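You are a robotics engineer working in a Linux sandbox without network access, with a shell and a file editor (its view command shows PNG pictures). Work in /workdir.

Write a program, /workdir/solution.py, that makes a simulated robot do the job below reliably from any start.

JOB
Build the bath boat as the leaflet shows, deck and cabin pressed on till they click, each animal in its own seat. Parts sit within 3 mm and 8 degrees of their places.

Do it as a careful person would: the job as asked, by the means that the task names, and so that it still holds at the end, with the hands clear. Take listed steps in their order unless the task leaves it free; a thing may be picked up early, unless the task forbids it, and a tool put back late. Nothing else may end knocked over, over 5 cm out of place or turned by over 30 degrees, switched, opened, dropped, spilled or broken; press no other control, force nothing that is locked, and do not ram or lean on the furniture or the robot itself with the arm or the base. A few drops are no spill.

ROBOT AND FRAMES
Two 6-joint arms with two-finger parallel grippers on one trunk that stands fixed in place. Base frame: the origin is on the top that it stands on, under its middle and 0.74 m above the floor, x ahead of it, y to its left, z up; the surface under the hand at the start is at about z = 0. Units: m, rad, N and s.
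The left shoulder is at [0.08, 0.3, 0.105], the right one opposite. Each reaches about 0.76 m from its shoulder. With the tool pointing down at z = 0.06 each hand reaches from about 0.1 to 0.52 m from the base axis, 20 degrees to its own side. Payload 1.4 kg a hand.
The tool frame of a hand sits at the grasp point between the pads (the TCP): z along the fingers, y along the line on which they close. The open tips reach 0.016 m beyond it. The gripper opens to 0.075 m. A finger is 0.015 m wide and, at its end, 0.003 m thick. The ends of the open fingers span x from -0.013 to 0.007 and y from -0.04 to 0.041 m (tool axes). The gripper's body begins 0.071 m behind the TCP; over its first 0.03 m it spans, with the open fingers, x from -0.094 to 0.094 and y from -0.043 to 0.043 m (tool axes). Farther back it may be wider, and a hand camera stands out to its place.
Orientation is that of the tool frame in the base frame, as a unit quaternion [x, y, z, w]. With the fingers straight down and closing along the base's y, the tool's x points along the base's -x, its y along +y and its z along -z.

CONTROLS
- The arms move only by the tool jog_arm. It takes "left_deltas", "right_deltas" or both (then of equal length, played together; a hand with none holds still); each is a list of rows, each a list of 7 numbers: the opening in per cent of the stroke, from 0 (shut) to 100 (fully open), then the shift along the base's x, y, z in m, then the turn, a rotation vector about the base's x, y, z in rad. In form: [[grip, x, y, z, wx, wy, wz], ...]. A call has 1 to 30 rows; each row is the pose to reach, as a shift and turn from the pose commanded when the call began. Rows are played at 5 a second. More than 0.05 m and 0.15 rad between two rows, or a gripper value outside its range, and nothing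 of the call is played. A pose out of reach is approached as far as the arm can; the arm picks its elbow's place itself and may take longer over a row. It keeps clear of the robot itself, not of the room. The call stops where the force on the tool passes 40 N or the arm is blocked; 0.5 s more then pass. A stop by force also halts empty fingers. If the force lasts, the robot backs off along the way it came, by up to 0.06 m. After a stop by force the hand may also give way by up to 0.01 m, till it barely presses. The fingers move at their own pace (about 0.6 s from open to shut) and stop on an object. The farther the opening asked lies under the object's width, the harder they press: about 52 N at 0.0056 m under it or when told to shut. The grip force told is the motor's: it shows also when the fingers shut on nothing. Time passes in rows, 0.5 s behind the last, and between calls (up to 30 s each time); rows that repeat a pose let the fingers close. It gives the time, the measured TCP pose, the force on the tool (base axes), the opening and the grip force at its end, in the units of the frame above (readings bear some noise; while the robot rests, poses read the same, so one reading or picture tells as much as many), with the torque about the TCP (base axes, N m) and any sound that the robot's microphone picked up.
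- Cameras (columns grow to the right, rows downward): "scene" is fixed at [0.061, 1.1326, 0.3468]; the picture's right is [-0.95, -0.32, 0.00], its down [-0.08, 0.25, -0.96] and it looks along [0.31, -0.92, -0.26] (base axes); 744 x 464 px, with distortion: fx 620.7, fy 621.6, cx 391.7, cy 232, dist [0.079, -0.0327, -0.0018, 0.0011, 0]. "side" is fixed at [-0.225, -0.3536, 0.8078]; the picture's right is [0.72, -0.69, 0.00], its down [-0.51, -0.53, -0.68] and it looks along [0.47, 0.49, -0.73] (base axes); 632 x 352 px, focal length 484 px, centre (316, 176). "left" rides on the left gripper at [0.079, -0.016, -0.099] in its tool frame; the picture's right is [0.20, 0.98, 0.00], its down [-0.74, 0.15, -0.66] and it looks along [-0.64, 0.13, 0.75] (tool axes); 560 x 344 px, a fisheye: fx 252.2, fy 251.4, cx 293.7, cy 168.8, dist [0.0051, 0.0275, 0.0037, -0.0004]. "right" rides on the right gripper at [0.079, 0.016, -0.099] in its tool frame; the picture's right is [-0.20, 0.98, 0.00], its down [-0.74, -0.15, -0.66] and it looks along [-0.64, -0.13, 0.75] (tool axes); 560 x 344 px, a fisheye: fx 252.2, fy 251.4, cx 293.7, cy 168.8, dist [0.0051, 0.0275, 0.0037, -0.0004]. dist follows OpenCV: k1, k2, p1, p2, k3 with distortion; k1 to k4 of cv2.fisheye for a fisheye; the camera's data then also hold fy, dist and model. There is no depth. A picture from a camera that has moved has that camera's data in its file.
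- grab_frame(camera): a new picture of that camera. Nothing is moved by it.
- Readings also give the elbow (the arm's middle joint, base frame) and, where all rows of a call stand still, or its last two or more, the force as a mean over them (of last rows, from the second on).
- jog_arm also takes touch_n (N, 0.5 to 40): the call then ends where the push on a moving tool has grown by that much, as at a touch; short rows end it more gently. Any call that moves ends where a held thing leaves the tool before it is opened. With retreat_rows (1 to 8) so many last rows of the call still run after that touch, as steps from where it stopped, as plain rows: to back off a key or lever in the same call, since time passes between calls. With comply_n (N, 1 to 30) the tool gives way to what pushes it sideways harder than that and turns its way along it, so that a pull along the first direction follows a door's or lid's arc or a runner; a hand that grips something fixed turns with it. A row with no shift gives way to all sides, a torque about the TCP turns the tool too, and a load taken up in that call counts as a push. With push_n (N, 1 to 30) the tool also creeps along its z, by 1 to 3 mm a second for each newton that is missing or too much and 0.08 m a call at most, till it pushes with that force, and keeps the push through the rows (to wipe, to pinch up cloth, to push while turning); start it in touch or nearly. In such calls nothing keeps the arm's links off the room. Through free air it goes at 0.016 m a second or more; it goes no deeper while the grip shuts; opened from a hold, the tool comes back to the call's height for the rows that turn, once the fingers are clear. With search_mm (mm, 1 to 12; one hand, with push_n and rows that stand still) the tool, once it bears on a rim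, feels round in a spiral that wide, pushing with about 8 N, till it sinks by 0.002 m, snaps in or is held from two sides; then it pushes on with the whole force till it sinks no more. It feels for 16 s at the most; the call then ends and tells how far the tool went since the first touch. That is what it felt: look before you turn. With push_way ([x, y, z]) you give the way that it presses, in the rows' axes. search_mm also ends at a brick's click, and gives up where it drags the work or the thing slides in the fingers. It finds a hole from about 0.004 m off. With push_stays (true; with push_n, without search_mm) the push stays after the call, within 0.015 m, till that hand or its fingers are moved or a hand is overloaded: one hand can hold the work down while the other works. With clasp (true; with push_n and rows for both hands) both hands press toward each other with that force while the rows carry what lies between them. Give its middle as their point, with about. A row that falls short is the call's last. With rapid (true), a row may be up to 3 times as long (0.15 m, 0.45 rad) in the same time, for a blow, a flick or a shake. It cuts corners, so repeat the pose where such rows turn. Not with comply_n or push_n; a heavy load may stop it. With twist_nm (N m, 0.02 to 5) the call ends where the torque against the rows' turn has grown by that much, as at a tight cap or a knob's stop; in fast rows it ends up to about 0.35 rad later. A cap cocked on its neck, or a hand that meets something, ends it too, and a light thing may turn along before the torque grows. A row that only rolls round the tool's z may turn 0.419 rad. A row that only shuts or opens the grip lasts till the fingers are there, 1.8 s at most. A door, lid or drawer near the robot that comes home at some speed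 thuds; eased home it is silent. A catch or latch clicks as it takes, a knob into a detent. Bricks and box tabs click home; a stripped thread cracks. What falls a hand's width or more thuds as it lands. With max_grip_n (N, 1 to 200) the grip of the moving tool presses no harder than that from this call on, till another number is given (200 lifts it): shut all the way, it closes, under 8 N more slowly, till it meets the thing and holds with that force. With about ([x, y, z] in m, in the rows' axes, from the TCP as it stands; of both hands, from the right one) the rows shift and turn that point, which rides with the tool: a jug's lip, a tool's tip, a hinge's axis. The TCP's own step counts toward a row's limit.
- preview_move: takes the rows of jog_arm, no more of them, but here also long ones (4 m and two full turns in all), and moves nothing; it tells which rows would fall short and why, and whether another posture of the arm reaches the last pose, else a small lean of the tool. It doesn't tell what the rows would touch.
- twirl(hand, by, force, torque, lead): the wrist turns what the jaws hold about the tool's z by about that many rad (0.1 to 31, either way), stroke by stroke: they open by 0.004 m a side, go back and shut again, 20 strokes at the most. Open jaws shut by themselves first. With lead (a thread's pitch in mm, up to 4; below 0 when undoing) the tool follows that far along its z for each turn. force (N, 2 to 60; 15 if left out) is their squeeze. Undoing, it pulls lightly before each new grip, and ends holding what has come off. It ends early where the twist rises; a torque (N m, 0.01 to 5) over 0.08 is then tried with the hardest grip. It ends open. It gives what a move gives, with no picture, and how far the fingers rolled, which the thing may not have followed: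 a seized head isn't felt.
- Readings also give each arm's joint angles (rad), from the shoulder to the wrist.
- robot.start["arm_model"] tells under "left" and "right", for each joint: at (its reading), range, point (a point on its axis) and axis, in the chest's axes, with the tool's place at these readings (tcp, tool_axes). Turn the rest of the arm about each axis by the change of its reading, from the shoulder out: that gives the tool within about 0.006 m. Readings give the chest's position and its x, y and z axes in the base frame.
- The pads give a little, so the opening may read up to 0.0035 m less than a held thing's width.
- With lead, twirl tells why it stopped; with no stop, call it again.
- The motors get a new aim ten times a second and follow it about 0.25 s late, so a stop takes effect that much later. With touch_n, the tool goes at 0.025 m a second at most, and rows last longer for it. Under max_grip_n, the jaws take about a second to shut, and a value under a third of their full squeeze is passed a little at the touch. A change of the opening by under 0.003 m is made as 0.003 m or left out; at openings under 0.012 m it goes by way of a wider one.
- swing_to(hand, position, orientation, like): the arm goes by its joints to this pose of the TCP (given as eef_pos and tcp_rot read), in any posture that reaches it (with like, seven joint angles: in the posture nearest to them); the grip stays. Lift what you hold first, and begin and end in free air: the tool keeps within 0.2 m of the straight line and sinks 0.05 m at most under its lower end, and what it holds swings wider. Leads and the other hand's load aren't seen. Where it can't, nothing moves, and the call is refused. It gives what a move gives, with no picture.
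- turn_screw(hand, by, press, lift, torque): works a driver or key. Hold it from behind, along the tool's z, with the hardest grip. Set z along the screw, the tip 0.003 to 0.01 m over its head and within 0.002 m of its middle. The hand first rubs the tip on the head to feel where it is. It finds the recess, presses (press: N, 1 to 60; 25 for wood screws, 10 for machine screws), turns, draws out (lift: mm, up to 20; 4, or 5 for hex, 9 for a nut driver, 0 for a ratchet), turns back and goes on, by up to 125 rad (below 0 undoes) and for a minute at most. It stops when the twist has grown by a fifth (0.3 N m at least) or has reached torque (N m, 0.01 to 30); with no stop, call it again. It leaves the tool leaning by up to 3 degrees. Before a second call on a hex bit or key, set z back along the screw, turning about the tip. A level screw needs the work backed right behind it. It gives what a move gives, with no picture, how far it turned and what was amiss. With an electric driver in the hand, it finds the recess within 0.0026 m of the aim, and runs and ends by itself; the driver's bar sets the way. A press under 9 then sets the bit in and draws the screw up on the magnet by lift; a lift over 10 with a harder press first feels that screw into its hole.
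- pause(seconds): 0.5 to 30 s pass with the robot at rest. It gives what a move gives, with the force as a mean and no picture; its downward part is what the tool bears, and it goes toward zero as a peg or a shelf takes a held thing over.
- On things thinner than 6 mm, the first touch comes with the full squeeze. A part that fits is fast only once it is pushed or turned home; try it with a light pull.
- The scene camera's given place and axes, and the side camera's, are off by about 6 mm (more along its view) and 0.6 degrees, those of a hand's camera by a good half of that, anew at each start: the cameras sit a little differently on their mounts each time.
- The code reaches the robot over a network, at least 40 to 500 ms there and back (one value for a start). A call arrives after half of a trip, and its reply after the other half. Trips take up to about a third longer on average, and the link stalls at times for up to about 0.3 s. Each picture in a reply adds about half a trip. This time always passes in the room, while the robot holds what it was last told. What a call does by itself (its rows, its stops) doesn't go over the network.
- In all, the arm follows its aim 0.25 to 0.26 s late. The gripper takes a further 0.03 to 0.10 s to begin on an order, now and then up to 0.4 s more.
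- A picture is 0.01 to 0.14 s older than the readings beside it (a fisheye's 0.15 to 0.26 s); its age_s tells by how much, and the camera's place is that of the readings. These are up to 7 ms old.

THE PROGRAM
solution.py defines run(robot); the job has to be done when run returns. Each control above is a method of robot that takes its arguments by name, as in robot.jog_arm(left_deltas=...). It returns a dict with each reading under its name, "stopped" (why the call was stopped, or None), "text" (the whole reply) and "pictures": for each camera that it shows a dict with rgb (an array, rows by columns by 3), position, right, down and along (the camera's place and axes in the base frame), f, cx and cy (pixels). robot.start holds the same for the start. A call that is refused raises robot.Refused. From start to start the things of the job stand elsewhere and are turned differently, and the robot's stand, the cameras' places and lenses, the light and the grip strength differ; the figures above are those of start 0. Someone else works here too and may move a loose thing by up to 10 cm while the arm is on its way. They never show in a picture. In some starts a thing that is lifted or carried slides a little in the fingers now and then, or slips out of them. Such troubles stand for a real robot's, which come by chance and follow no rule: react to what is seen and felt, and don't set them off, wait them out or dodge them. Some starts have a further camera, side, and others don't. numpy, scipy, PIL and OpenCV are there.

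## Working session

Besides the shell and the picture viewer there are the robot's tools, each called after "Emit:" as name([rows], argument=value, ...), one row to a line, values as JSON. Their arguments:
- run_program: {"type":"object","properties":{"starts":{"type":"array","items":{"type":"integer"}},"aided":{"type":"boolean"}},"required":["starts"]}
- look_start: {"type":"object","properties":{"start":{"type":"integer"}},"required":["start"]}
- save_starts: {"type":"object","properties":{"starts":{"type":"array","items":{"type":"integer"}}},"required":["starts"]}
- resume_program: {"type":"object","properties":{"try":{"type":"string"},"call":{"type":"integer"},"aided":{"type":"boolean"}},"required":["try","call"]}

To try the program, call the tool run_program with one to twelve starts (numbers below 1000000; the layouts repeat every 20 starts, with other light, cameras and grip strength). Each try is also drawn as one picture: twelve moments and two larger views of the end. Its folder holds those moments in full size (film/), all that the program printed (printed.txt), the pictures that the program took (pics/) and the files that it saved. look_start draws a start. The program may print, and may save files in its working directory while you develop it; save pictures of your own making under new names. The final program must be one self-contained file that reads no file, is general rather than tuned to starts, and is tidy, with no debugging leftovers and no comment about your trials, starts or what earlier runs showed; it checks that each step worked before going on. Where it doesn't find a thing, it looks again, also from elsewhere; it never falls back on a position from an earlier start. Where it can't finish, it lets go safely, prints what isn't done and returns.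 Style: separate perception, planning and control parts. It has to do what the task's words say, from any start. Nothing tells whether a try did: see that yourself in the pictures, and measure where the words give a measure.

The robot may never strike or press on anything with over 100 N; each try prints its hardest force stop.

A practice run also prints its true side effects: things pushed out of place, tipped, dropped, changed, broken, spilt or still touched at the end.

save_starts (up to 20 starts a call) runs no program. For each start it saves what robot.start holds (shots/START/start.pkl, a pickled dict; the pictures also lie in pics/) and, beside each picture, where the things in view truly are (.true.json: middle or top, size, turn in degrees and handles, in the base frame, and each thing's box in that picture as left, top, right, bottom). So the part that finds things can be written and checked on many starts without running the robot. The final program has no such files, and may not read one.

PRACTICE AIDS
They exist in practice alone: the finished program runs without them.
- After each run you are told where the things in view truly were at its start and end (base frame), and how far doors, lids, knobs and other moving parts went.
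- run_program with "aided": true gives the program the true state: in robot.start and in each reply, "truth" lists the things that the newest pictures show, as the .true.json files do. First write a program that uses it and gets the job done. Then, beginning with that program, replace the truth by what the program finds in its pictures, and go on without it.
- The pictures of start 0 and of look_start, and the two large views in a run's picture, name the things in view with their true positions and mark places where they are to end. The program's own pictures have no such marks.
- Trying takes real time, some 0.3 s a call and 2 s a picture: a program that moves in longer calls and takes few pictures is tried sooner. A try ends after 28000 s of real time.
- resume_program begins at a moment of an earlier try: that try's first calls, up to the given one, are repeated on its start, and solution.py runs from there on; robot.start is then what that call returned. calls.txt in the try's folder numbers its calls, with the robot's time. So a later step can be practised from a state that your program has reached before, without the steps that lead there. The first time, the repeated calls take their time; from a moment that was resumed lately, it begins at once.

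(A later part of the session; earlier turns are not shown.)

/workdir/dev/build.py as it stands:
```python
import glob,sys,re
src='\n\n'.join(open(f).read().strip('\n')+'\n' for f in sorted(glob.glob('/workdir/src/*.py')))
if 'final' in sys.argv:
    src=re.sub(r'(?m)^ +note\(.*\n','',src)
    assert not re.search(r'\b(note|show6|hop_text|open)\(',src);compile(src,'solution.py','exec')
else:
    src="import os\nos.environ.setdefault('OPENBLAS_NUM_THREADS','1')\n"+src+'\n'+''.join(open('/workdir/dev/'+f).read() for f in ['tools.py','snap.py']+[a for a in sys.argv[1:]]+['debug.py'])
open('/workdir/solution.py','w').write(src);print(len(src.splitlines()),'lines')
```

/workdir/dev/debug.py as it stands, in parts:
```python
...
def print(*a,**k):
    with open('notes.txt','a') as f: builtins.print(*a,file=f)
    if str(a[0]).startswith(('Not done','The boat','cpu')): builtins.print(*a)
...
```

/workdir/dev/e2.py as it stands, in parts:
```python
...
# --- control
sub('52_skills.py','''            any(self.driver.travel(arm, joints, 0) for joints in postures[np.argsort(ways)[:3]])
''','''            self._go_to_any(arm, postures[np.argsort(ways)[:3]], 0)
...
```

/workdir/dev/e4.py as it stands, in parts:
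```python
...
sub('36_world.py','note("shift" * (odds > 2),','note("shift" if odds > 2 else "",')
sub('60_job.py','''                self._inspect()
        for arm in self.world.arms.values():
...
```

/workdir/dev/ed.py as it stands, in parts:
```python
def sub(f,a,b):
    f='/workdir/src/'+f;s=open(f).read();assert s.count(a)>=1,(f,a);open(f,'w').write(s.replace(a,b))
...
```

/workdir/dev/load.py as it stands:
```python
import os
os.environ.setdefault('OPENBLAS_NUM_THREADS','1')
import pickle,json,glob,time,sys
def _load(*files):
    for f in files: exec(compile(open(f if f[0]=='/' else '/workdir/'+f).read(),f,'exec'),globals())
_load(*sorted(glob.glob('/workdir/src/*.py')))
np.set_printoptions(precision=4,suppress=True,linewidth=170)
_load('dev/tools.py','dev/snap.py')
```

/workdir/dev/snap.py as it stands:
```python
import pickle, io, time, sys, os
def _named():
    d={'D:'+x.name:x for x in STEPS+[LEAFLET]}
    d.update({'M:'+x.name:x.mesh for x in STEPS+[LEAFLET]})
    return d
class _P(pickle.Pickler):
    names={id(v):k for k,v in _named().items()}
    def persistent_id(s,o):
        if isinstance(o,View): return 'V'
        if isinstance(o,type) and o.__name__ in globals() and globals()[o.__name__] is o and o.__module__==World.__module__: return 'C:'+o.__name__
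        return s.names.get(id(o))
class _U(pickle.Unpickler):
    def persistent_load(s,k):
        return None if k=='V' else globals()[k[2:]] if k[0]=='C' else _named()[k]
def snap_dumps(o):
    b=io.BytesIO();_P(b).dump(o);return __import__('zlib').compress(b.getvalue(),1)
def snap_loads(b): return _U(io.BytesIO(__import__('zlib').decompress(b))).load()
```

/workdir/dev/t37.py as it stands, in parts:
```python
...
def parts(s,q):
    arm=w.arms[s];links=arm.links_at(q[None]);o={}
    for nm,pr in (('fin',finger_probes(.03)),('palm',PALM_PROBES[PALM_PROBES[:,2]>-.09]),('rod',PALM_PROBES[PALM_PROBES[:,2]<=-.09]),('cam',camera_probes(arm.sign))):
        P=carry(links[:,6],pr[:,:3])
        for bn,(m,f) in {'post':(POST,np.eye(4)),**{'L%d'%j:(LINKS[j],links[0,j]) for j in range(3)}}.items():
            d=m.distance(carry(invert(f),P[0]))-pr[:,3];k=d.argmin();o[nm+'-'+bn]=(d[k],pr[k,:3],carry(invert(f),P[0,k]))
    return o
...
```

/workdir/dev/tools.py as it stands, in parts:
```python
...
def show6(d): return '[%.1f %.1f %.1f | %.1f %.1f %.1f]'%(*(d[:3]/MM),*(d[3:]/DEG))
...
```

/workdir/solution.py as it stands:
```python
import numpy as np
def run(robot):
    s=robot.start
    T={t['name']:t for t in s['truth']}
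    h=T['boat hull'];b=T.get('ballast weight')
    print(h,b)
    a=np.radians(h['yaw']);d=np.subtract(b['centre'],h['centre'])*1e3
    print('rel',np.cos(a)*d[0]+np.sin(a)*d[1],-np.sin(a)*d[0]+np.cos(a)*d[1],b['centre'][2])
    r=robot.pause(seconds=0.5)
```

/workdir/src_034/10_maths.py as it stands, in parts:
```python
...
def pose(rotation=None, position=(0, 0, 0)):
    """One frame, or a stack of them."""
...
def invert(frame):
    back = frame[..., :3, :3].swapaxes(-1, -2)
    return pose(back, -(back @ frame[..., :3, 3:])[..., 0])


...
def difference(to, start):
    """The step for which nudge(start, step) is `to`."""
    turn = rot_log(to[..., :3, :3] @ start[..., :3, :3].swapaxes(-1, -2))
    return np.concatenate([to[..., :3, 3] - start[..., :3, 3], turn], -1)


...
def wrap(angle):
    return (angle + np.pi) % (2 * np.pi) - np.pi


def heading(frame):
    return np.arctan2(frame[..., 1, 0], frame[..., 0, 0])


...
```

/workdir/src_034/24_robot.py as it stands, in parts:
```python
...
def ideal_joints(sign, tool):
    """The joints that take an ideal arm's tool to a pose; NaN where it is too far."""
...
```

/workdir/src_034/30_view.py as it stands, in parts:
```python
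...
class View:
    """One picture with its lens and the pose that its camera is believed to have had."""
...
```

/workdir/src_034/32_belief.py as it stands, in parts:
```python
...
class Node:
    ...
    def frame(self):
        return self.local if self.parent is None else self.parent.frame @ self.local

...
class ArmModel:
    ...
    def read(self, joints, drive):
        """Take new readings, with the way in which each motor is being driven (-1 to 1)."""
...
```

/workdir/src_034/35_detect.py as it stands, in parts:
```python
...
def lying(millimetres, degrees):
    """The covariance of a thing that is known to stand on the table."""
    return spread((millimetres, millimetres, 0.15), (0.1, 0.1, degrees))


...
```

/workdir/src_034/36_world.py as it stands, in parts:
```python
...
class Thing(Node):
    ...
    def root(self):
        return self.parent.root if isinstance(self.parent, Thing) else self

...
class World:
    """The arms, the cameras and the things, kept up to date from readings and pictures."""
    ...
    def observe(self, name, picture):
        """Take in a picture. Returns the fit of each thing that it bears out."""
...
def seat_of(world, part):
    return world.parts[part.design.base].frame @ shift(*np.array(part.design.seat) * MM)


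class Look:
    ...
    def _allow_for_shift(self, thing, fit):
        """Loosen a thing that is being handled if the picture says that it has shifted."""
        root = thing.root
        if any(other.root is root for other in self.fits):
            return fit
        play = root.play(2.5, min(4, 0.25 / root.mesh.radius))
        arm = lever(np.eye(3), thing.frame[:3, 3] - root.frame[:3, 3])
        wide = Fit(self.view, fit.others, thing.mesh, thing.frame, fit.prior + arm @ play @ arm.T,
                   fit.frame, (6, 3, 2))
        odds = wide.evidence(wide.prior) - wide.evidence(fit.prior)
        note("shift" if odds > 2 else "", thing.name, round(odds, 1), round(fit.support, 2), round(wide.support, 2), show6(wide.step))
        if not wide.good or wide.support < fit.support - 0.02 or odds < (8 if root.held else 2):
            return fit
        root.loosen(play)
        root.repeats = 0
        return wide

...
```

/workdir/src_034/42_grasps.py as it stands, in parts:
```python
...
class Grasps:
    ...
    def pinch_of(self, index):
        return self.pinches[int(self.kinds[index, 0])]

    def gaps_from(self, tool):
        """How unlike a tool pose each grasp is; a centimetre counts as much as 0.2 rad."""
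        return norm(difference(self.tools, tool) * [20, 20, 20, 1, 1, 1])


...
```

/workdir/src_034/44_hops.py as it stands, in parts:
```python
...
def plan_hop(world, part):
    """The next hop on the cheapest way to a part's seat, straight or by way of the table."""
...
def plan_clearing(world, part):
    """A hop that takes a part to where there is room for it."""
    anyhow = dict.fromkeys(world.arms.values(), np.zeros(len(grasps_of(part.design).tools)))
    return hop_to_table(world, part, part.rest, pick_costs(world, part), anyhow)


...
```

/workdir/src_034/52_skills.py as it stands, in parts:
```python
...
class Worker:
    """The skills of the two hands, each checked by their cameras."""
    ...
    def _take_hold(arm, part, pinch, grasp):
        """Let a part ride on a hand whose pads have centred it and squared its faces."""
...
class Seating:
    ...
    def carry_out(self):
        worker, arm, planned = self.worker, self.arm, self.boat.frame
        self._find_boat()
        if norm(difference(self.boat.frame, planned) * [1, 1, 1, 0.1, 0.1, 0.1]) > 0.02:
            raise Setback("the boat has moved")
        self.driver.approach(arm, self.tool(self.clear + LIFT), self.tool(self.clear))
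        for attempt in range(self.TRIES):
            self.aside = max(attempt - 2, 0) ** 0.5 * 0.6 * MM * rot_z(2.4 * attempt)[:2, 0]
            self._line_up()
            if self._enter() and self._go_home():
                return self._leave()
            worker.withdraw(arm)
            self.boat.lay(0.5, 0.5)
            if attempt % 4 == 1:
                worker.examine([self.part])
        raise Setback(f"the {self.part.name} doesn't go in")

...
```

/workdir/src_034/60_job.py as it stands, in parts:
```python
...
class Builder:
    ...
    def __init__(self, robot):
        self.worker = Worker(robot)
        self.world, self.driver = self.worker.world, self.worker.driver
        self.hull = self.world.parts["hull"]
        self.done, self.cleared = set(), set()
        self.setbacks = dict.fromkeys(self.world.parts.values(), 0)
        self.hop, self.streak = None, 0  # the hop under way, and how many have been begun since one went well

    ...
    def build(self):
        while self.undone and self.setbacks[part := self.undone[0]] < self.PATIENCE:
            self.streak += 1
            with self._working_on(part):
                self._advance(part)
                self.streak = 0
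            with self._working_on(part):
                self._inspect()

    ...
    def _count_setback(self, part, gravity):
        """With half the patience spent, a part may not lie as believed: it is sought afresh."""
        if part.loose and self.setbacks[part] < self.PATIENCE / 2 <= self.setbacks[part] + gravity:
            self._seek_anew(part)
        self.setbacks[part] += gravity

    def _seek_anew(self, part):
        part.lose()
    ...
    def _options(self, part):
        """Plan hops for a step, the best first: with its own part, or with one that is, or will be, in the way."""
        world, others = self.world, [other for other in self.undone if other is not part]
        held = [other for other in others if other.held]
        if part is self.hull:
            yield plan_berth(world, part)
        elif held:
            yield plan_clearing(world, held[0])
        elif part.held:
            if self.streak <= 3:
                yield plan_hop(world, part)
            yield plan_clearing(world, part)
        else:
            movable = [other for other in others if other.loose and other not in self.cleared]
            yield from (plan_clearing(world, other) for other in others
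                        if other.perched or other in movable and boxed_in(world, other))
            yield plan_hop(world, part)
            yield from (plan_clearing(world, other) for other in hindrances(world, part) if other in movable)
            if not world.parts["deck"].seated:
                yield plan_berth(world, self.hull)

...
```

```bash
cd /workdir; grep -n -A16 "def play" src/*.py; grep -h "^ *\(shift\|recovered\) ballast" runs/0[23]*/notes.txt | head -60
```

```text
src/36_world.py:130:    def play(self, millimetres, degrees):
src/36_world.py-131-        """The covariance of a chance movement, which keeps an upright thing on the table."""
src/36_world.py-132-        if self.held:
src/36_world.py-133-            arm = lever(self.parent.frame[:3, :3], self.frame[:3, 3] - self.parent.frame[:3, 3])
src/36_world.py-134-            return arm @ spread(millimetres * np.array([1, 0.1, 1]), degrees * np.array([0.3, 1.5, 0.3])) @ arm.T
src/36_world.py-135-        if self.loose and not self.touched and self.frame[2, 2] > 0.999 and abs(self.frame[2, 3]) < 1 * MM:
src/36_world.py-136-            return spread((millimetres, millimetres, 0), (0, 0, degrees))
src/36_world.py-137-        return spread(millimetres, degrees)
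src/36_world.py-138-
src/36_world.py-139-    def lay(self, millimetres, degrees):
src/36_world.py-140-        """Take it that the thing has come to rest upright on the table."""
src/36_world.py-141-        self.hand_to(None, 0)
src/36_world.py-142-        kept = np.eye(len(self.belief.cov))[self.span] * np.array([[1, 1, 0, 0, 0, 1]]).T
src/36_world.py-143-        self.belief.restate(self.span, kept, lying(millimetres, degrees))
src/36_world.py-144-        self.local = pose(rot_z(heading(self.local)), self.local[:3, 3] * [1, 1, 0])
src/36_world.py-145-        self.touched = False
src/36_world.py-146-
    recovered ballast [26.3 -16.4 0.5 | -0.1 -0.0 -1.2]
    shift ballast 6.1 0.46 0.48 [3.6 3.2 -2.7 | 3.8 -3.9 -0.9]
    recovered ballast [3.2 3.0 -0.9 | 13.3 -17.1 0.2]
    shift ballast 6.5 0.4 0.47 [-1.9 1.3 -4.7 | 3.3 7.7 1.5]
    shift ballast 3.1 0.34 0.46 [0.4 -0.4 -1.3 | 2.0 3.8 -0.6]
    shift ballast 3.6 0.34 0.47 [0.4 -0.5 -1.2 | 2.1 4.0 -0.3]
    shift ballast 2.3 0.34 0.41 [2.1 -2.6 1.2 | -1.6 0.7 0.0]
    shift ballast 2.1 0.42 0.45 [1.0 -0.6 -1.6 | -1.6 -1.8 -0.3]
    shift ballast 2.5 0.41 0.44 [1.1 -0.8 -1.4 | -1.7 -2.2 -0.4]
    shift ballast 5.4 0.59 0.6 [-1.3 -1.4 1.9 | -7.7 5.5 0.1]
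    recovered ballast [-5.0 2.0 -4.9 | 10.9 25.4 0.5]
    recovered ballast [-4.7 5.0 -1.7 | 0.0 -0.2 -0.5]
    shift ballast 4.2 0.58 0.56 [-3.1 -3.1 1.9 | -9.2 7.6 -0.4]
    recovered ballast [-2.0 -8.0 2.8 | -9.3 0.3 -8.6]
    shift ballast 2.8 0.45 0.47 [0.2 0.1 -1.1 | 6.9 -3.9 0.8]
    shift ballast 2.7 0.37 0.4 [1.7 1.8 1.4 | 7.4 -5.6 1.6]
    shift ballast 2.4 0.37 0.41 [0.7 0.6 -0.4 | 7.4 -4.3 0.8]
    shift ballast 2.6 0.4 0.39 [1.1 1.3 0.3 | 8.0 -4.8 0.9]
    shift ballast 2.1 0.37 0.4 [1.6 2.0 1.7 | 7.6 -4.8 1.2]
    shift ballast 3.4 0.38 0.42 [1.1 0.7 -0.2 | 7.3 -5.1 1.5]
    shift ballast 2.6 0.36 0.4 [1.2 1.2 0.5 | 7.5 -5.0 1.2]
    shift ballast 2.9 0.35 0.4 [1.1 2.0 1.2 | 8.0 -4.7 1.0]
    shift ballast 2.4 0.37 0.4 [0.7 0.8 -0.2 | 7.6 -4.5 0.6]
    shift ballast 8.1 0.38 0.42 [1.9 3.5 2.9 | 9.3 -5.2 0.4]
    recovered ballast [-3.1 -0.5 -2.4 | -0.2 0.2 0.6]
    shift ballast 28.5 0.3 0.51 [-7.0 4.0 -2.8 | 6.8 11.8 -0.4]
    recovered ballast [-1.3 -1.2 0.4 | 4.1 14.2 -1.1]
    shift ballast 5.1 0.44 0.48 [4.1 2.4 -2.5 | 1.8 -5.9 -1.1]
    shift ballast 2.5 0.43 0.53 [-2.9 2.5 -2.5 | 2.5 -0.4 -1.7]
    recovered ballast [-3.2 0.0 -2.7 | 7.1 22.6 -0.4]
```

```bash
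cd /workdir; sed -n 1,129p src/36_world.py | grep -v '^$'; sed -n 147,299p src/36_world.py | grep -v '^$'; cat runs/034_start200/pics/053_left.json; cat dev/replay.py
```

```text
# ======================================================================================
# Perception: the world as the cameras show it
# ======================================================================================
MOUNT_DOUBT = spread(3.5, 0.35)  # how far a hand's camera may sit from its given place
def joints_read(sign, angles, position):
    """The joints as read, sharpened by the finer reading of the tool's position."""
    joints = np.delete(angles, 2)
    frames = link_frames(sign, joints)
    moves = joint_twists(sign, frames)[:3]
    gap = position - frames[6, :3, 3]
    return joints + moves.T @ np.linalg.solve(moves @ moves.T + 0.02 * np.eye(3), gap)
def table_colour(view):
    """The bluest of the pale colours that cover much of the work zone."""
    pixels = np.stack(np.meshgrid(np.arange(0, view.width, 5), np.arange(0, view.height, 5)), -1)
    colours = cv2.blur(view.rgb, (5, 5))[::5, ::5]
    ground = ground_points(view, view.rays(pixels) @ view.pose[:3, :3].T, 0)
    colours = colours[view.shows(pixels) & in_work_zone(ground) & (colours.mean(-1) > 45)]
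    tints = colour_features(colours / 128)[:, :2]
    blueness = tints[:, 1] - tints[:, 0]
    company = cKDTree(tints).query_ball_point(tints, 0.006, return_length=True) * (blueness < 0.2)
    tint = tints[np.argmax(np.where(company > 0.25 * company.max(), blueness, -1))]
    for _ in range(8):
        alike = norm(tints - tint) < 0.012
        tint = tints[alike].mean(0)
    return colours[alike].mean(0) / colours[alike].mean() * np.percentile(colours[alike].mean(1), 60)
class Camera(Node):
    def __init__(self, belief, picture, arm=None):
        seen_from = View(picture).pose
        if arm is None:
            super().__init__(belief, None, seen_from, spread(8, 0.7))
        else:
            self.mount = invert(ideal_tool(arm.sign, arm.joints)) @ seen_from
            super().__init__(belief, arm, self.mount, MOUNT_DOUBT)
        self.white, self.pictures, self.view = None, 0, None
    def doubt_at(self, point):
        """How far off a thing at this point may seem, from the doubt about the camera alone."""
        return self.belief.doubt(lever(np.eye(3), point - self.frame[:3, 3]) @ self.jacobian())
    def develop(self, picture):
        self.view = view = View(picture)
        if self.parent is not None:
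            arm = self.parent
            joints = ideal_joints(arm.sign, view.pose @ invert(self.mount))
            if np.all(np.abs(joints - arm.joints) < 0.1):
                arm.read(joints, arm.drive)
        view.pose = self.frame
        if self.white is None:
            self.white = table_colour(view)
        view.colour = view.rgb / self.white
        self.pictures += 1
        return view
class Thing(Node):
    """A part: loose on the table, held by an arm, or sitting on another part."""
    def __init__(self, belief, design):
        super().__init__(belief, None, np.eye(4), spread(0, 0))
        self.design, self.name, self.mesh = design, design.name, design.mesh
        self.found = False
        self.touched = False  # whether a hand, or what it holds, may be moving it
        self.stray = 0.0  # how far from its last place it is sought lying anyhow, if it is lost
        self.dislike = dict.fromkeys(SIDES, 0.0)  # for each arm and grasp, how badly it and its like have done
        self.taken_from = np.eye(4)  # where it was last picked up
        self.denials = 0  # how many pictures in a row have spoken against it
        self.repeats = 0  # how many pictures have shown it sitting in the fingers as it does now
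        self.forget_turns()
    def forget_turns(self):
        self.turn_votes = np.zeros(12 // (self.design.turns or 12))
        self.turn_views = np.zeros((1, 3))  # whence its turns were compared, scaled by sharpness
    def rename_turn(self, turn):
        """Take it that the thing is turned about its own upright axis from where it was believed."""
        self.local, self.turn_views = self.local @ turn, self.turn_views @ turn[:3, :3]
    @property
    def root(self):
        return self.parent.root if isinstance(self.parent, Thing) else self
    @property
    def loose(self):
        return self.found and self.parent is None
    @property
    def held(self):
        return isinstance(self.parent, ArmModel)
    @property
    def seated(self):
        return isinstance(self.parent, Thing)
    @property
    def upright(self):
        return self.frame[2, 2] > 0.97
    @property
    def rest(self):
        """The steady way to lie on the table that is most like the way in which it lies, or last lay."""
        frame = self.taken_from if self.held else self.frame
        return self.mesh.rests[np.argmax(self.mesh.rests[:, 2, :3] @ frame[2, :3])]
    @property
    def bottom(self):
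        return carry(self.frame, self.mesh.corners)[:, 2].min()
    @property
    def perched(self):
        """Whether it lies loose on another part."""
        return self.loose and self.bottom > 3 * MM
    @property
    def footprint(self):
        points = carry(self.frame, self.mesh.corners)
        return points[points[:, 2] < points[:, 2].min() + 3 * MM, :2]
    def engulfs(self, other):
        """Whether another thing is believed to be, to a good part, inside this one."""
        points = carry(invert(self.frame) @ other.frame, other.mesh.dots(3 * MM))
        return np.mean(self.mesh.distance(points) == 0) > 0.05
    def lose(self):
        self.hand_to(None, 0)
        self.found, self.touched, self.stray = False, False, 0.14
@dataclasses.dataclass(eq=False)
class Guess:
    """Something that has been sighted, but not often or well enough to be relied on."""
    mesh: Mesh
    frame: np.ndarray
    evidence: float = 0.0
    best: float = 0.0
@functools.lru_cache(4)
def joined(members):
    """One mesh for several parts, given as pairs of a mesh and its flattened pose in the first."""
    def moved(kind):
        return [placed(solid, np.reshape(at, (4, 4))[:3, :3], np.reshape(at, (4, 4))[:3, 3] / MM)
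                for mesh, at in members for solid in getattr(mesh, kind)]
    return members[0][0] if len(members) == 1 else Mesh(moved("solids"), moved("vague"))
class World:
    """The arms, the cameras and the things, kept up to date from readings and pictures."""
    def __init__(self, start):
        self.belief = Belief()
        self.arms = {side: ArmModel(self.belief, side, self.joints_in(start, side), start[side + "_width"])
                     for side in SIDES}
        self.cameras = {name: Camera(self.belief, picture, self.arms.get(name))
                        for name, picture in start["pictures"].items()}
        self.parts = {design.name: Thing(self.belief, design) for design in STEPS}
        self.leaflet = Thing(self.belief, LEAFLET)
        self.table, self.guesses = TableMap(), []
        self.leaflet_views, self.recent = [], []  # the latest backdrops, while something is sought
    @staticmethod
    def joints_in(reply, side):
        return joints_read(SIDES[side], reply[side + "_joint angles"], reply[side + "_eef_pos"])
    def read(self, reply, commands):
        for side, arm in self.arms.items():
            joints = self.joints_in(reply, side)
            arm.read(joints, np.clip((commands[side] - joints) / 0.005, -1, 1))
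            arm.width = reply[side + "_width"]
    def other(self, arm):
        return next(other for other in self.arms.values() if other is not arm)
    @property
    def things(self):
        return [thing for thing in (self.leaflet, *self.parts.values()) if thing.root.found]
    @property
    def missing(self):
        return [part for part in self.parts.values() if not part.found]
    def before_wall(self, points):
        """How far points lie on this side of the wall behind the leaflet."""
        if not self.leaflet.found:
            return np.ones(points.shape[:-1])
        return WALL_GAP - (points - self.leaflet.frame[:3, 3]) @ rot_z(heading(self.leaflet.frame))[:, 0]
    def may_hold_parts(self, points):
        return in_work_zone(points) & (self.before_wall(points) > -0.02)
    def may_hold(self, part, points):
        """Which points a lost part may have got to."""
        near = norm((points - part.frame[:3, 3])[..., :2]) < part.stray + part.mesh.radius
        return near & self.may_hold_parts(points)
    def group(self, root):
        return [root] + [part for part in self.parts.values() if part.root is root and part is not root]
    def whole_mesh(self, root):
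        """The mesh of a part together with all that sits on it."""
        back = invert(root.frame)
        return joined(tuple((part.mesh, tuple((back @ part.frame).round(3).ravel() + 0.0))
                            for part in self.group(root)))
    def bodies(self, without=()):
        """Every known body as a mesh with its frame; leaving out an arm leaves out its fingers."""
        bodies = [(thing.mesh, thing.frame) for thing in self.things if thing not in without]
        for arm in self.arms.values():
            bodies += [*zip(LINKS, arm.links), (PALM, arm.frame)]
            bodies += [(mesh, arm.frame @ shift(y=sign * arm.width / 2))
                       for mesh, sign in zip(FINGERS, BOTH) if arm not in without]
        return bodies + [(POST, np.eye(4))]
    def observe(self, name, picture):
        """Take in a picture. Returns the fit of each thing that it bears out."""
        look = Look(self, self.cameras[name], picture)
        self._forget_a_little(look.camera)
        if look.camera.pictures <= 8 and name in SIDES and self.arms[name].held is None:
            look.calibrate_mount()
        if not self.leaflet.found or sum(camera.pictures for camera in self.cameras.values()) < 10:
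            self._find_leaflet(look.view)
        else:
            self.leaflet_views = []
        look.track()
        if self.missing:
            look.search()
        if not self.missing:
            self.recent = []
        self.guesses = [guess for guess in self.guesses if guess.evidence > 0 and self.missing]
        return look
    def _find_leaflet(self, view):
        """Place the leaflet by the latest views together: one alone often shows too little of it."""
        leaflet = self.leaflet
        self.leaflet_views = self.leaflet_views[-8:] + [Backdrop(view, self.bodies([leaflet]))]
        frame = find_leaflet(self.leaflet_views, leaflet.frame if leaflet.found else None)
        if frame is not None:
            leaflet.put(None, frame, lying(20, 4))
            leaflet.found = True
    def _forget_a_little(self, camera):
        """Keep the belief open to correction, most of all while it rests on few pictures."""
        share = 0.015 + 0.15 / camera.pictures
        if camera.parent is not None:
            span = camera.parent.span
            self.belief.cov[span, span] += np.diag(share * ArmModel.DOUBT) ** 2
        for part in self.parts.values():
            if part.loose:
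                part.loosen(part.play(0.15 + 3 * share, 0.1 + 3 * share))
def seat_of(world, part):
    return world.parts[part.design.base].frame @ shift(*np.array(part.design.seat) * MM)
class Look:
    """The work on one picture."""
    def __init__(self, world, camera, picture):
        self.world, self.camera, self.belief = world, camera, world.belief
        self.view = camera.develop(picture)
        self.fits = {}  # the things that the picture bears out
        self.denied = []  # the things that should show well, and don't
        self.rough = {}  # where things roughly show, in the camera's frame
    def calibrate_mount(self):
        """Find how a hand's camera sits, from the empty fingers that it shows."""
        arm = self.camera.parent
        jacobian = Node.jacobian_against(arm, self.camera)
        others, mesh, prior = self.world.bodies([arm]), gripper_mesh(round(arm.width, 4)), self.belief.doubt(jacobian)
        fit = Fit(self.view, others, mesh, arm.frame, prior)
        moves = [np.eye(4)] + [align(self.view, others, [(mesh, arm.frame)], prior + MOUNT_DOUBT) for _ in range(3)]
        rival = max((Fit(self.view, others, mesh, arm.frame, prior + MOUNT_DOUBT, move @ arm.frame, (9, 6, 4, 3, 2))
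                     for move in moves), key=lambda fit: fit.support)
        if rival.support > max(fit.support + 0.06, 0.35):
{"position": [0.524, 0.186, 0.1775], "right": [0.8132, -0.5767, 0.0776], "down": [-0.5299, -0.6787, 0.5085], "along": [-0.2406, -0.4546, -0.8576], "f": 252.2, "cx": 293.7, "cy": 168.8, "fy": 251.4, "dist": [0.0051, 0.0275, 0.0037, -0.0004], "model": "fisheye", "age_s": 0.198}# replay.py RUN START [noside]: feeds the logged replies to the current sources; prints memory
from load import *
import load,resource
from PIL import Image
load.note=lambda *a:0
r=sys.argv[1];log=pickle.load(open(run_dir(r)+'/log.pkl','rb'))
class Done(BaseException): pass
class R:
    Refused=type('Refused',(Exception,),{})
    start=pickle.load(open('/workdir/shots/%s/start.pkl'%sys.argv[2],'rb'));n=0;peak=0
    def call(s,name,**kw):
        if s.n>=len(log): raise Done
        n,nm,k,rep=log[s.n];s.n+=1
        if nm!=name or list(k)!=list(kw): print('diverged',n);raise Done
        rep=dict(rep)
        if name=='grab_frame':
            w,cam,pic,truth=snap(r,n);rep['pictures']={cam:pic}
        if rss()[0]>s.peak+15 or n%100==0: s.peak=rss()[0];print(n,name,rss(),flush=True)
        return rep
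    def jog_arm(s,**kw): return s.call('jog_arm',**kw)
    def grab_frame(s,**kw): return s.call('grab_frame',**kw)
if 'noside' in sys.argv: R.start['pictures'].pop('side',None)
b=Builder(R())
try: b.build()
except Done: pass
print('end',rss())
import gc,collections
gc.collect();print('after gc',rss(),collections.Counter(type(o).__name__ for o in gc.get_objects() if type(o).__name__ in('View','Mesh','Backdrop','Fit','Look','Room','Station')))
```

Emit:
save_starts(starts=[200])

```text
shots/200: start.pkl, pics/000_scene.true.json, pics/000_right.true.json, pics/000_left.true.json, pics/000_side.true.json
```

```bash
cd /workdir/dev; cat > t98.py <<'E'
from load import *
import load,json
from PIL import Image
load.note=lambda *a:(print('   ',*a) if a[0] in('shift','recovered') else 0)
D='/workdir/runs/034_start200/pics/'
start=pickle.load(open('/workdir/shots/200/start.pkl','rb'))
w=World(start)
for name,p in sorted(start['pictures'].items(),key=lambda i:i[0] in SIDES): w.observe(name,p)
arm=w.arms['left'];b=w.parts['ballast'];h=w.parts['hull']
def see(n,width=None):
    p=json.load(open(D+'%03d_left.json'%n));p['rgb']=np.array(Image.open(D+'%03d_left.png'%n))[...,:3]
    j=ideal_joints(arm.sign,View(p).pose@invert(w.cameras['left'].mount))
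    arm.read(j,np.sign(j-arm.joints))
    if width: arm.width=width
    l=w.observe('left',p)
    s=' '.join('%s%d'%(t.name[:3],10*f.support) for t,f in l.fits.items())
    print(n,s, ('local '+show6(difference(invert(b.local),b0))+' vs seat '+show6(difference(invert(seat_of(w,b))@b.frame,np.eye(4) if abs(wrap(heading(invert(h.frame)@b.frame)))<1.5 else pose(rot_z(np.pi))))+' hull tilt %.1f'%(np.arccos(h.frame[2,2])/DEG)) if b.held else '')
for n in (4,8,11): see(n)
h.put(None,pose(rot_z(-90*DEG),(0.224,0.005,0)),lying(3,2));h.found=True
see(40,0.036)
for n in (44,47,49): see(n,0.0545)
print(b.found,b.frame[:3,3],heading(b.frame)/DEG)
g=grasps_of(b.design);k=np.argmin(g.gaps_from(invert(b.frame)@arm.frame));print(g.kinds[k]);b0=g.tools[k]
arm.width=0.0432
Worker._take_hold(arm,b,g.pinch_of(k),g.tools[k])
for n in (53,57,59,62,64,67,69):see(n)
h.touched=True
for n in (73,75,78,80,82,85,88,93,95,97,100):see(n)
E
python3 t98.py
```

```text
4 gir4 cab5 fox7 lio6 bal6 
8 hul4 dec5 lio7 hoo6 mas6 for6 
11 dec5 for6 lio6 cab3 fox5 mas6 gir3 roo6 whe4 
40 hul4 cab6 lio6 hoo6 fox5 
44 bal4 gir4 lif6 for6 mas7 
47 bal4 gir5 lif6 for6 mas7 
49 bal3 gir5 lif6 for6 
True [0.4992 0.1378 0.    ] -45.46030325337175
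[ 1 10  1  0]
53 bal3 gir5 lif6 for6 aft7 mas7 local [-0.0 -1.0 0.1 | -0.2 -0.0 -0.0] vs seat [-144.4 275.2 31.0 | 0.1 0.2 44.9] hull tilt 0.0
57 hul4 hoo6 bal4 dec4 for6 aft6 local [-0.0 -0.9 0.2 | -0.3 -0.1 -0.1] vs seat [-2.0 5.4 21.1 | 1.0 1.4 -0.2] hull tilt 0.0
    shift ballast 10.2 0.42 0.42 [-4.5 -0.1 4.3 | -0.5 10.1 0.1]
59 hul4 bal4 hoo6 dec4 for6 aft6 local [-0.0 -1.0 -1.9 | -9.3 -0.2 -0.2] vs seat [-0.2 -1.9 14.3 | -8.6 0.4 0.2] hull tilt 0.1
    shift ballast 2.3 0.4 0.41 [-5.6 0.6 7.3 | 0.1 4.6 0.5]
62 hul3 bal4 hoo6 dec4 for6 aft7 local [-0.0 -1.2 -2.4 | -9.8 -0.1 -0.2] vs seat [-1.2 -2.8 11.5 | -1.0 0.4 -0.1] hull tilt 0.1
    shift ballast 2.3 0.4 0.39 [-7.5 -1.0 9.4 | -4.0 5.9 -2.6]
    recovered ballast [-7.0 -4.8 8.6 | -14.1 5.7 -9.7]
64 hul3 bal3 hoo6 dec4 for7 aft7 local [1.1 -4.5 -7.2 | -15.4 -7.1 3.2] vs seat [4.1 -5.9 15.1 | -5.7 -6.8 -3.6] hull tilt 0.1
    shift ballast 6.1 0.34 0.5 [9.7 3.5 -7.2 | 4.4 -11.2 2.3]
67 hul3 bal3 hoo6 dec4 lio6 for7 aft7 local [1.3 -3.9 -6.9 | -13.6 -9.3 4.8] vs seat [2.8 -1.6 15.9 | 1.3 -2.3 -2.2] hull tilt 0.1
    shift ballast 4.3 0.37 0.5 [8.3 4.1 -6.7 | 5.3 -9.5 3.4]
69 bal3 hoo5 dec4 for7 lio7 aft7 whe4 mas7 local [1.2 -3.6 -6.5 | -13.2 -9.5 4.9] vs seat [4.6 -2.0 16.0 | 0.1 -1.5 -0.3] hull tilt 0.1
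    shift ballast 4.5 0.45 0.48 [7.6 3.4 -6.3 | 3.7 -8.9 2.3]
    recovered ballast [7.6 3.2 -6.4 | 3.2 -8.9 2.0]
73 hul3 bal4 hoo5 dec4 for7 lio7 whe4 mas8 aft6 local [-0.4 -0.3 -0.8 | -4.5 -7.1 3.8] vs seat [3.8 5.2 9.9 | 8.3 0.9 0.8] hull tilt 0.0
75 hul3 bal5 hoo5 lio6 dec4 for6 aft7 whe4 mas8 local [-0.5 -0.1 -0.4 | -4.2 -5.8 2.9] vs seat [4.9 9.1 12.3 | 9.4 1.8 1.6] hull tilt 0.0
78 hul3 bal4 hoo5 dec4 for7 aft6 mas7 local [-0.5 -0.1 -0.3 | -4.3 -5.6 2.7] vs seat [-1.3 3.4 9.5 | -0.1 0.8 0.3] hull tilt 0.2
    shift hull 8.8 0.37 0.41 [2.6 1.7 -0.6 | 0.1 -0.1 0.6]
    recovered hood [3.0 1.9 -1.0 | 0.1 0.1 0.3]
80 hul4 bal4 hoo6 dec4 for7 aft6 mas7 local [-0.5 -0.1 -0.3 | -4.4 -5.5 2.7] vs seat [-0.7 -1.4 6.8 | -0.8 0.6 0.0] hull tilt 0.3
82 hul3 bal4 hoo5 dec4 for7 aft6 mas7 local [-0.5 -0.1 -0.3 | -4.5 -5.5 2.7] vs seat [-1.0 -1.1 6.9 | -0.2 0.8 -0.3] hull tilt 0.4
    recovered hood [-2.9 -1.0 -0.1 | 0.0 -0.0 -0.4]
85 hul3 bal4 hoo6 dec4 for6 aft6 mas7 local [-0.5 -0.1 -0.3 | -4.5 -5.5 2.6] vs seat [0.0 -1.4 6.9 | 0.1 0.5 -0.5] hull tilt 0.3
88 hul4 bal4 hoo6 dec4 for7 aft6 mas7 local [-0.5 -0.1 -0.3 | -4.6 -5.5 2.6] vs seat [-0.8 -1.5 6.9 | -0.9 -0.1 0.0] hull tilt 0.4
    shift hull 6.6 0.4 0.41 [0.8 0.9 2.1 | -0.0 0.3 0.7]
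93 hul4 bal4 hoo6 dec4 for7 aft6 mas7 local [-0.5 -0.0 -0.3 | -4.6 -5.5 2.6] vs seat [0.7 2.2 10.0 | 0.1 -0.3 -0.6] hull tilt 0.3
95 hul4 bal4 hoo5 dec4 for7 aft6 mas7 local [-0.5 -0.0 -0.3 | -4.6 -5.5 2.6] vs seat [-0.5 1.2 8.8 | -0.3 -0.3 -0.2] hull tilt 0.3
    shift hull 12.9 0.31 0.4 [2.7 1.4 -0.5 | 0.1 0.1 0.7]
    recovered hood [2.9 2.2 -0.3 | 0.0 0.0 0.3]
97 hul4 bal4 hoo5 dec4 for7 mas7 aft6 local [-0.5 -0.0 -0.3 | -4.6 -5.5 2.6] vs seat [-0.4 -1.2 7.0 | -0.3 -0.4 -0.7] hull tilt 0.2
100 hul3 bal4 hoo5 dec4 for6 aft6 mas7 local [-0.5 -0.0 -0.3 | -4.6 -5.5 2.6] vs seat [-1.3 -0.8 7.1 | 0.3 0.0 -1.1] hull tilt 0.2
```

```bash
cd /workdir/dev; grep -c "doesn't go in" ../runs/0[23]*/printed.txt | grep -v ":0"; cat > e1.py <<'E'
from ed import *
sub('36_world.py','''        if not wide.good or wide.support < fit.support - 0.02 or odds < (8 if root.held else 2):
''','''        gain = 0.06 if thing.mesh.mirrors else -0.02  # what a mirror shows is easily taken for its edges
        if not wide.good or wide.support < fit.support + gain or odds < (8 if root.held else 2):
''')
sub('52_skills.py','''doesn't go in")''','''doesn't go in", 3)''')
sub('60_job.py','''# the hop under way, and how many have been begun since one went well''','''# the hop under way, and the setbacks since one went well''')
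sub('60_job.py','''            self.streak += 1
''','')
sub('60_job.py','''        self.setbacks[part] += gravity
''','''        self.setbacks[part] += gravity
        self.streak += max(gravity, 1)
''')
sub('60_job.py','''            if self.streak <= 3:
                yield plan_hop(world, part)
            yield plan_clearing(world, part)
''','''            plans = (plan_hop, plan_clearing) if self.streak < 3 else (plan_clearing, plan_hop)
            yield from (plan(world, part) for plan in plans)
''')
E
PYTHONPATH=. python3 e1.py; python3 t98.py | tail -32
```

```text
../runs/034_start200/printed.txt:1
[ 1 10  1  0]
53 bal3 gir5 lif6 for6 aft7 mas7 local [-0.0 -1.0 0.1 | -0.2 -0.0 -0.0] vs seat [-144.4 275.2 31.0 | 0.1 0.2 44.9] hull tilt 0.0
57 hul4 hoo6 bal4 dec4 for6 aft6 local [-0.0 -0.9 0.2 | -0.3 -0.1 -0.1] vs seat [-2.0 5.4 21.1 | 1.0 1.4 -0.2] hull tilt 0.0
    shift ballast 10.2 0.42 0.42 [-4.5 -0.1 4.3 | -0.5 10.1 0.1]
59 hul4 bal4 hoo6 dec4 for6 aft6 local [-0.0 -0.9 0.2 | -0.3 -0.1 -0.1] vs seat [-0.2 1.9 11.3 | 0.4 0.5 0.1] hull tilt 0.1
62 hul3 bal4 hoo6 dec4 for6 aft7 local [-0.0 -1.0 0.2 | -0.3 -0.1 -0.1] vs seat [-1.2 1.9 8.6 | 8.5 0.4 -0.2] hull tilt 0.1
64 hul3 bal4 hoo6 dec4 for7 aft7 local [-0.0 -0.9 0.2 | -0.3 -0.1 -0.1] vs seat [1.3 4.1 6.4 | 9.3 -0.1 0.3] hull tilt 0.1
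67 hul3 bal5 hoo6 dec4 lio6 for7 aft7 local [-0.0 -1.0 0.2 | -0.4 -0.1 -0.1] vs seat [-2.2 7.7 9.0 | 14.6 6.6 3.1] hull tilt 0.1
69 bal5 hoo5 dec4 for7 lio7 aft7 whe4 mas7 local [-0.0 -0.9 0.2 | -0.4 -0.1 -0.1] vs seat [-0.8 6.5 9.4 | 12.9 7.9 4.9] hull tilt 0.1
73 hul3 bal5 hoo5 dec4 for7 lio7 whe4 mas8 aft6 local [-0.0 -0.9 0.2 | -0.4 -0.1 -0.1] vs seat [1.0 6.4 9.1 | 12.3 7.6 5.2] hull tilt 0.0
75 hul3 bal5 hoo5 lio6 dec4 for6 aft7 whe4 mas8 local [-0.0 -0.9 0.2 | -0.4 -0.1 -0.1] vs seat [2.9 10.1 11.8 | 13.2 7.2 5.0] hull tilt 0.0
78 hul3 bal4 hoo5 dec4 for7 aft6 mas7 local [-0.0 -0.9 0.2 | -0.4 -0.1 -0.1] vs seat [-3.2 4.3 8.9 | 3.8 6.3 3.2] hull tilt 0.2
    shift hull 8.7 0.37 0.4 [2.6 1.7 -0.6 | 0.1 -0.1 0.6]
    shift ballast 4.1 0.49 0.47 [-2.1 -0.5 0.7 | -1.1 7.0 0.9]
    recovered hood [3.0 1.9 -1.0 | 0.1 0.1 0.3]
80 hul4 bal4 hoo6 dec4 for7 aft6 mas7 local [-0.0 -0.9 0.2 | -0.4 -0.1 -0.1] vs seat [-2.6 -0.5 6.1 | 3.3 6.0 2.8] hull tilt 0.3
    shift ballast 4.7 0.45 0.46 [-2.1 -0.4 0.4 | -0.8 7.3 1.2]
82 hul3 bal4 hoo5 dec4 for7 aft6 mas7 local [-0.0 -0.9 0.2 | -0.4 -0.1 -0.1] vs seat [-2.9 -0.1 6.3 | 3.9 6.2 2.5] hull tilt 0.3
    shift ballast 4.8 0.47 0.47 [-2.2 -0.4 0.6 | -0.7 7.3 1.2]
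    recovered hood [-2.9 -1.1 -0.1 | 0.0 -0.0 -0.4]
85 hul3 bal4 hoo6 dec4 for6 aft6 mas7 local [-0.0 -0.9 0.2 | -0.4 -0.1 -0.1] vs seat [-1.8 -0.4 6.3 | 4.3 5.9 2.3] hull tilt 0.3
    shift ballast 5.0 0.47 0.47 [-2.0 -0.4 0.2 | -1.3 7.5 0.8]
88 hul4 bal4 hoo6 dec4 for7 aft6 mas7 local [-0.0 -0.9 0.2 | -0.4 -0.1 -0.1] vs seat [-2.7 -0.5 6.2 | 3.3 5.3 2.8] hull tilt 0.4
    shift hull 6.5 0.4 0.4 [0.8 0.9 2.1 | -0.1 0.2 0.7]
93 hul4 bal4 hoo6 dec4 for7 aft6 mas7 local [-0.0 -0.9 0.2 | -0.4 -0.1 -0.2] vs seat [-1.1 3.3 9.4 | 4.3 5.1 2.2] hull tilt 0.3
95 hul4 bal4 hoo5 dec4 for7 aft6 mas7 local [-0.0 -0.9 0.2 | -0.4 -0.1 -0.2] vs seat [-2.3 2.2 8.2 | 3.9 5.1 2.6] hull tilt 0.3
    shift hull 12.8 0.31 0.4 [2.6 1.3 -0.5 | 0.1 0.1 0.7]
    shift ballast 6.7 0.47 0.48 [-2.3 -0.3 0.5 | -0.9 8.1 1.1]
    recovered hood [2.9 2.2 -0.3 | 0.0 0.0 0.3]
97 hul3 bal4 hoo5 dec4 for7 mas7 aft6 local [-0.0 -0.9 0.2 | -0.4 -0.1 -0.2] vs seat [-2.2 -0.1 6.3 | 4.0 5.0 2.1] hull tilt 0.2
    shift ballast 6.5 0.48 0.49 [-2.4 -0.3 0.6 | -0.9 8.0 1.2]
100 hul3 bal4 hoo5 dec4 for6 aft6 mas7 local [-0.0 -0.9 0.2 | -0.4 -0.1 -0.2] vs seat [-3.1 0.3 6.5 | 4.6 5.3 1.7] hull tilt 0.2
```

```bash
cd /workdir/dev; python3 build.py
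```

```text
3517 lines
```

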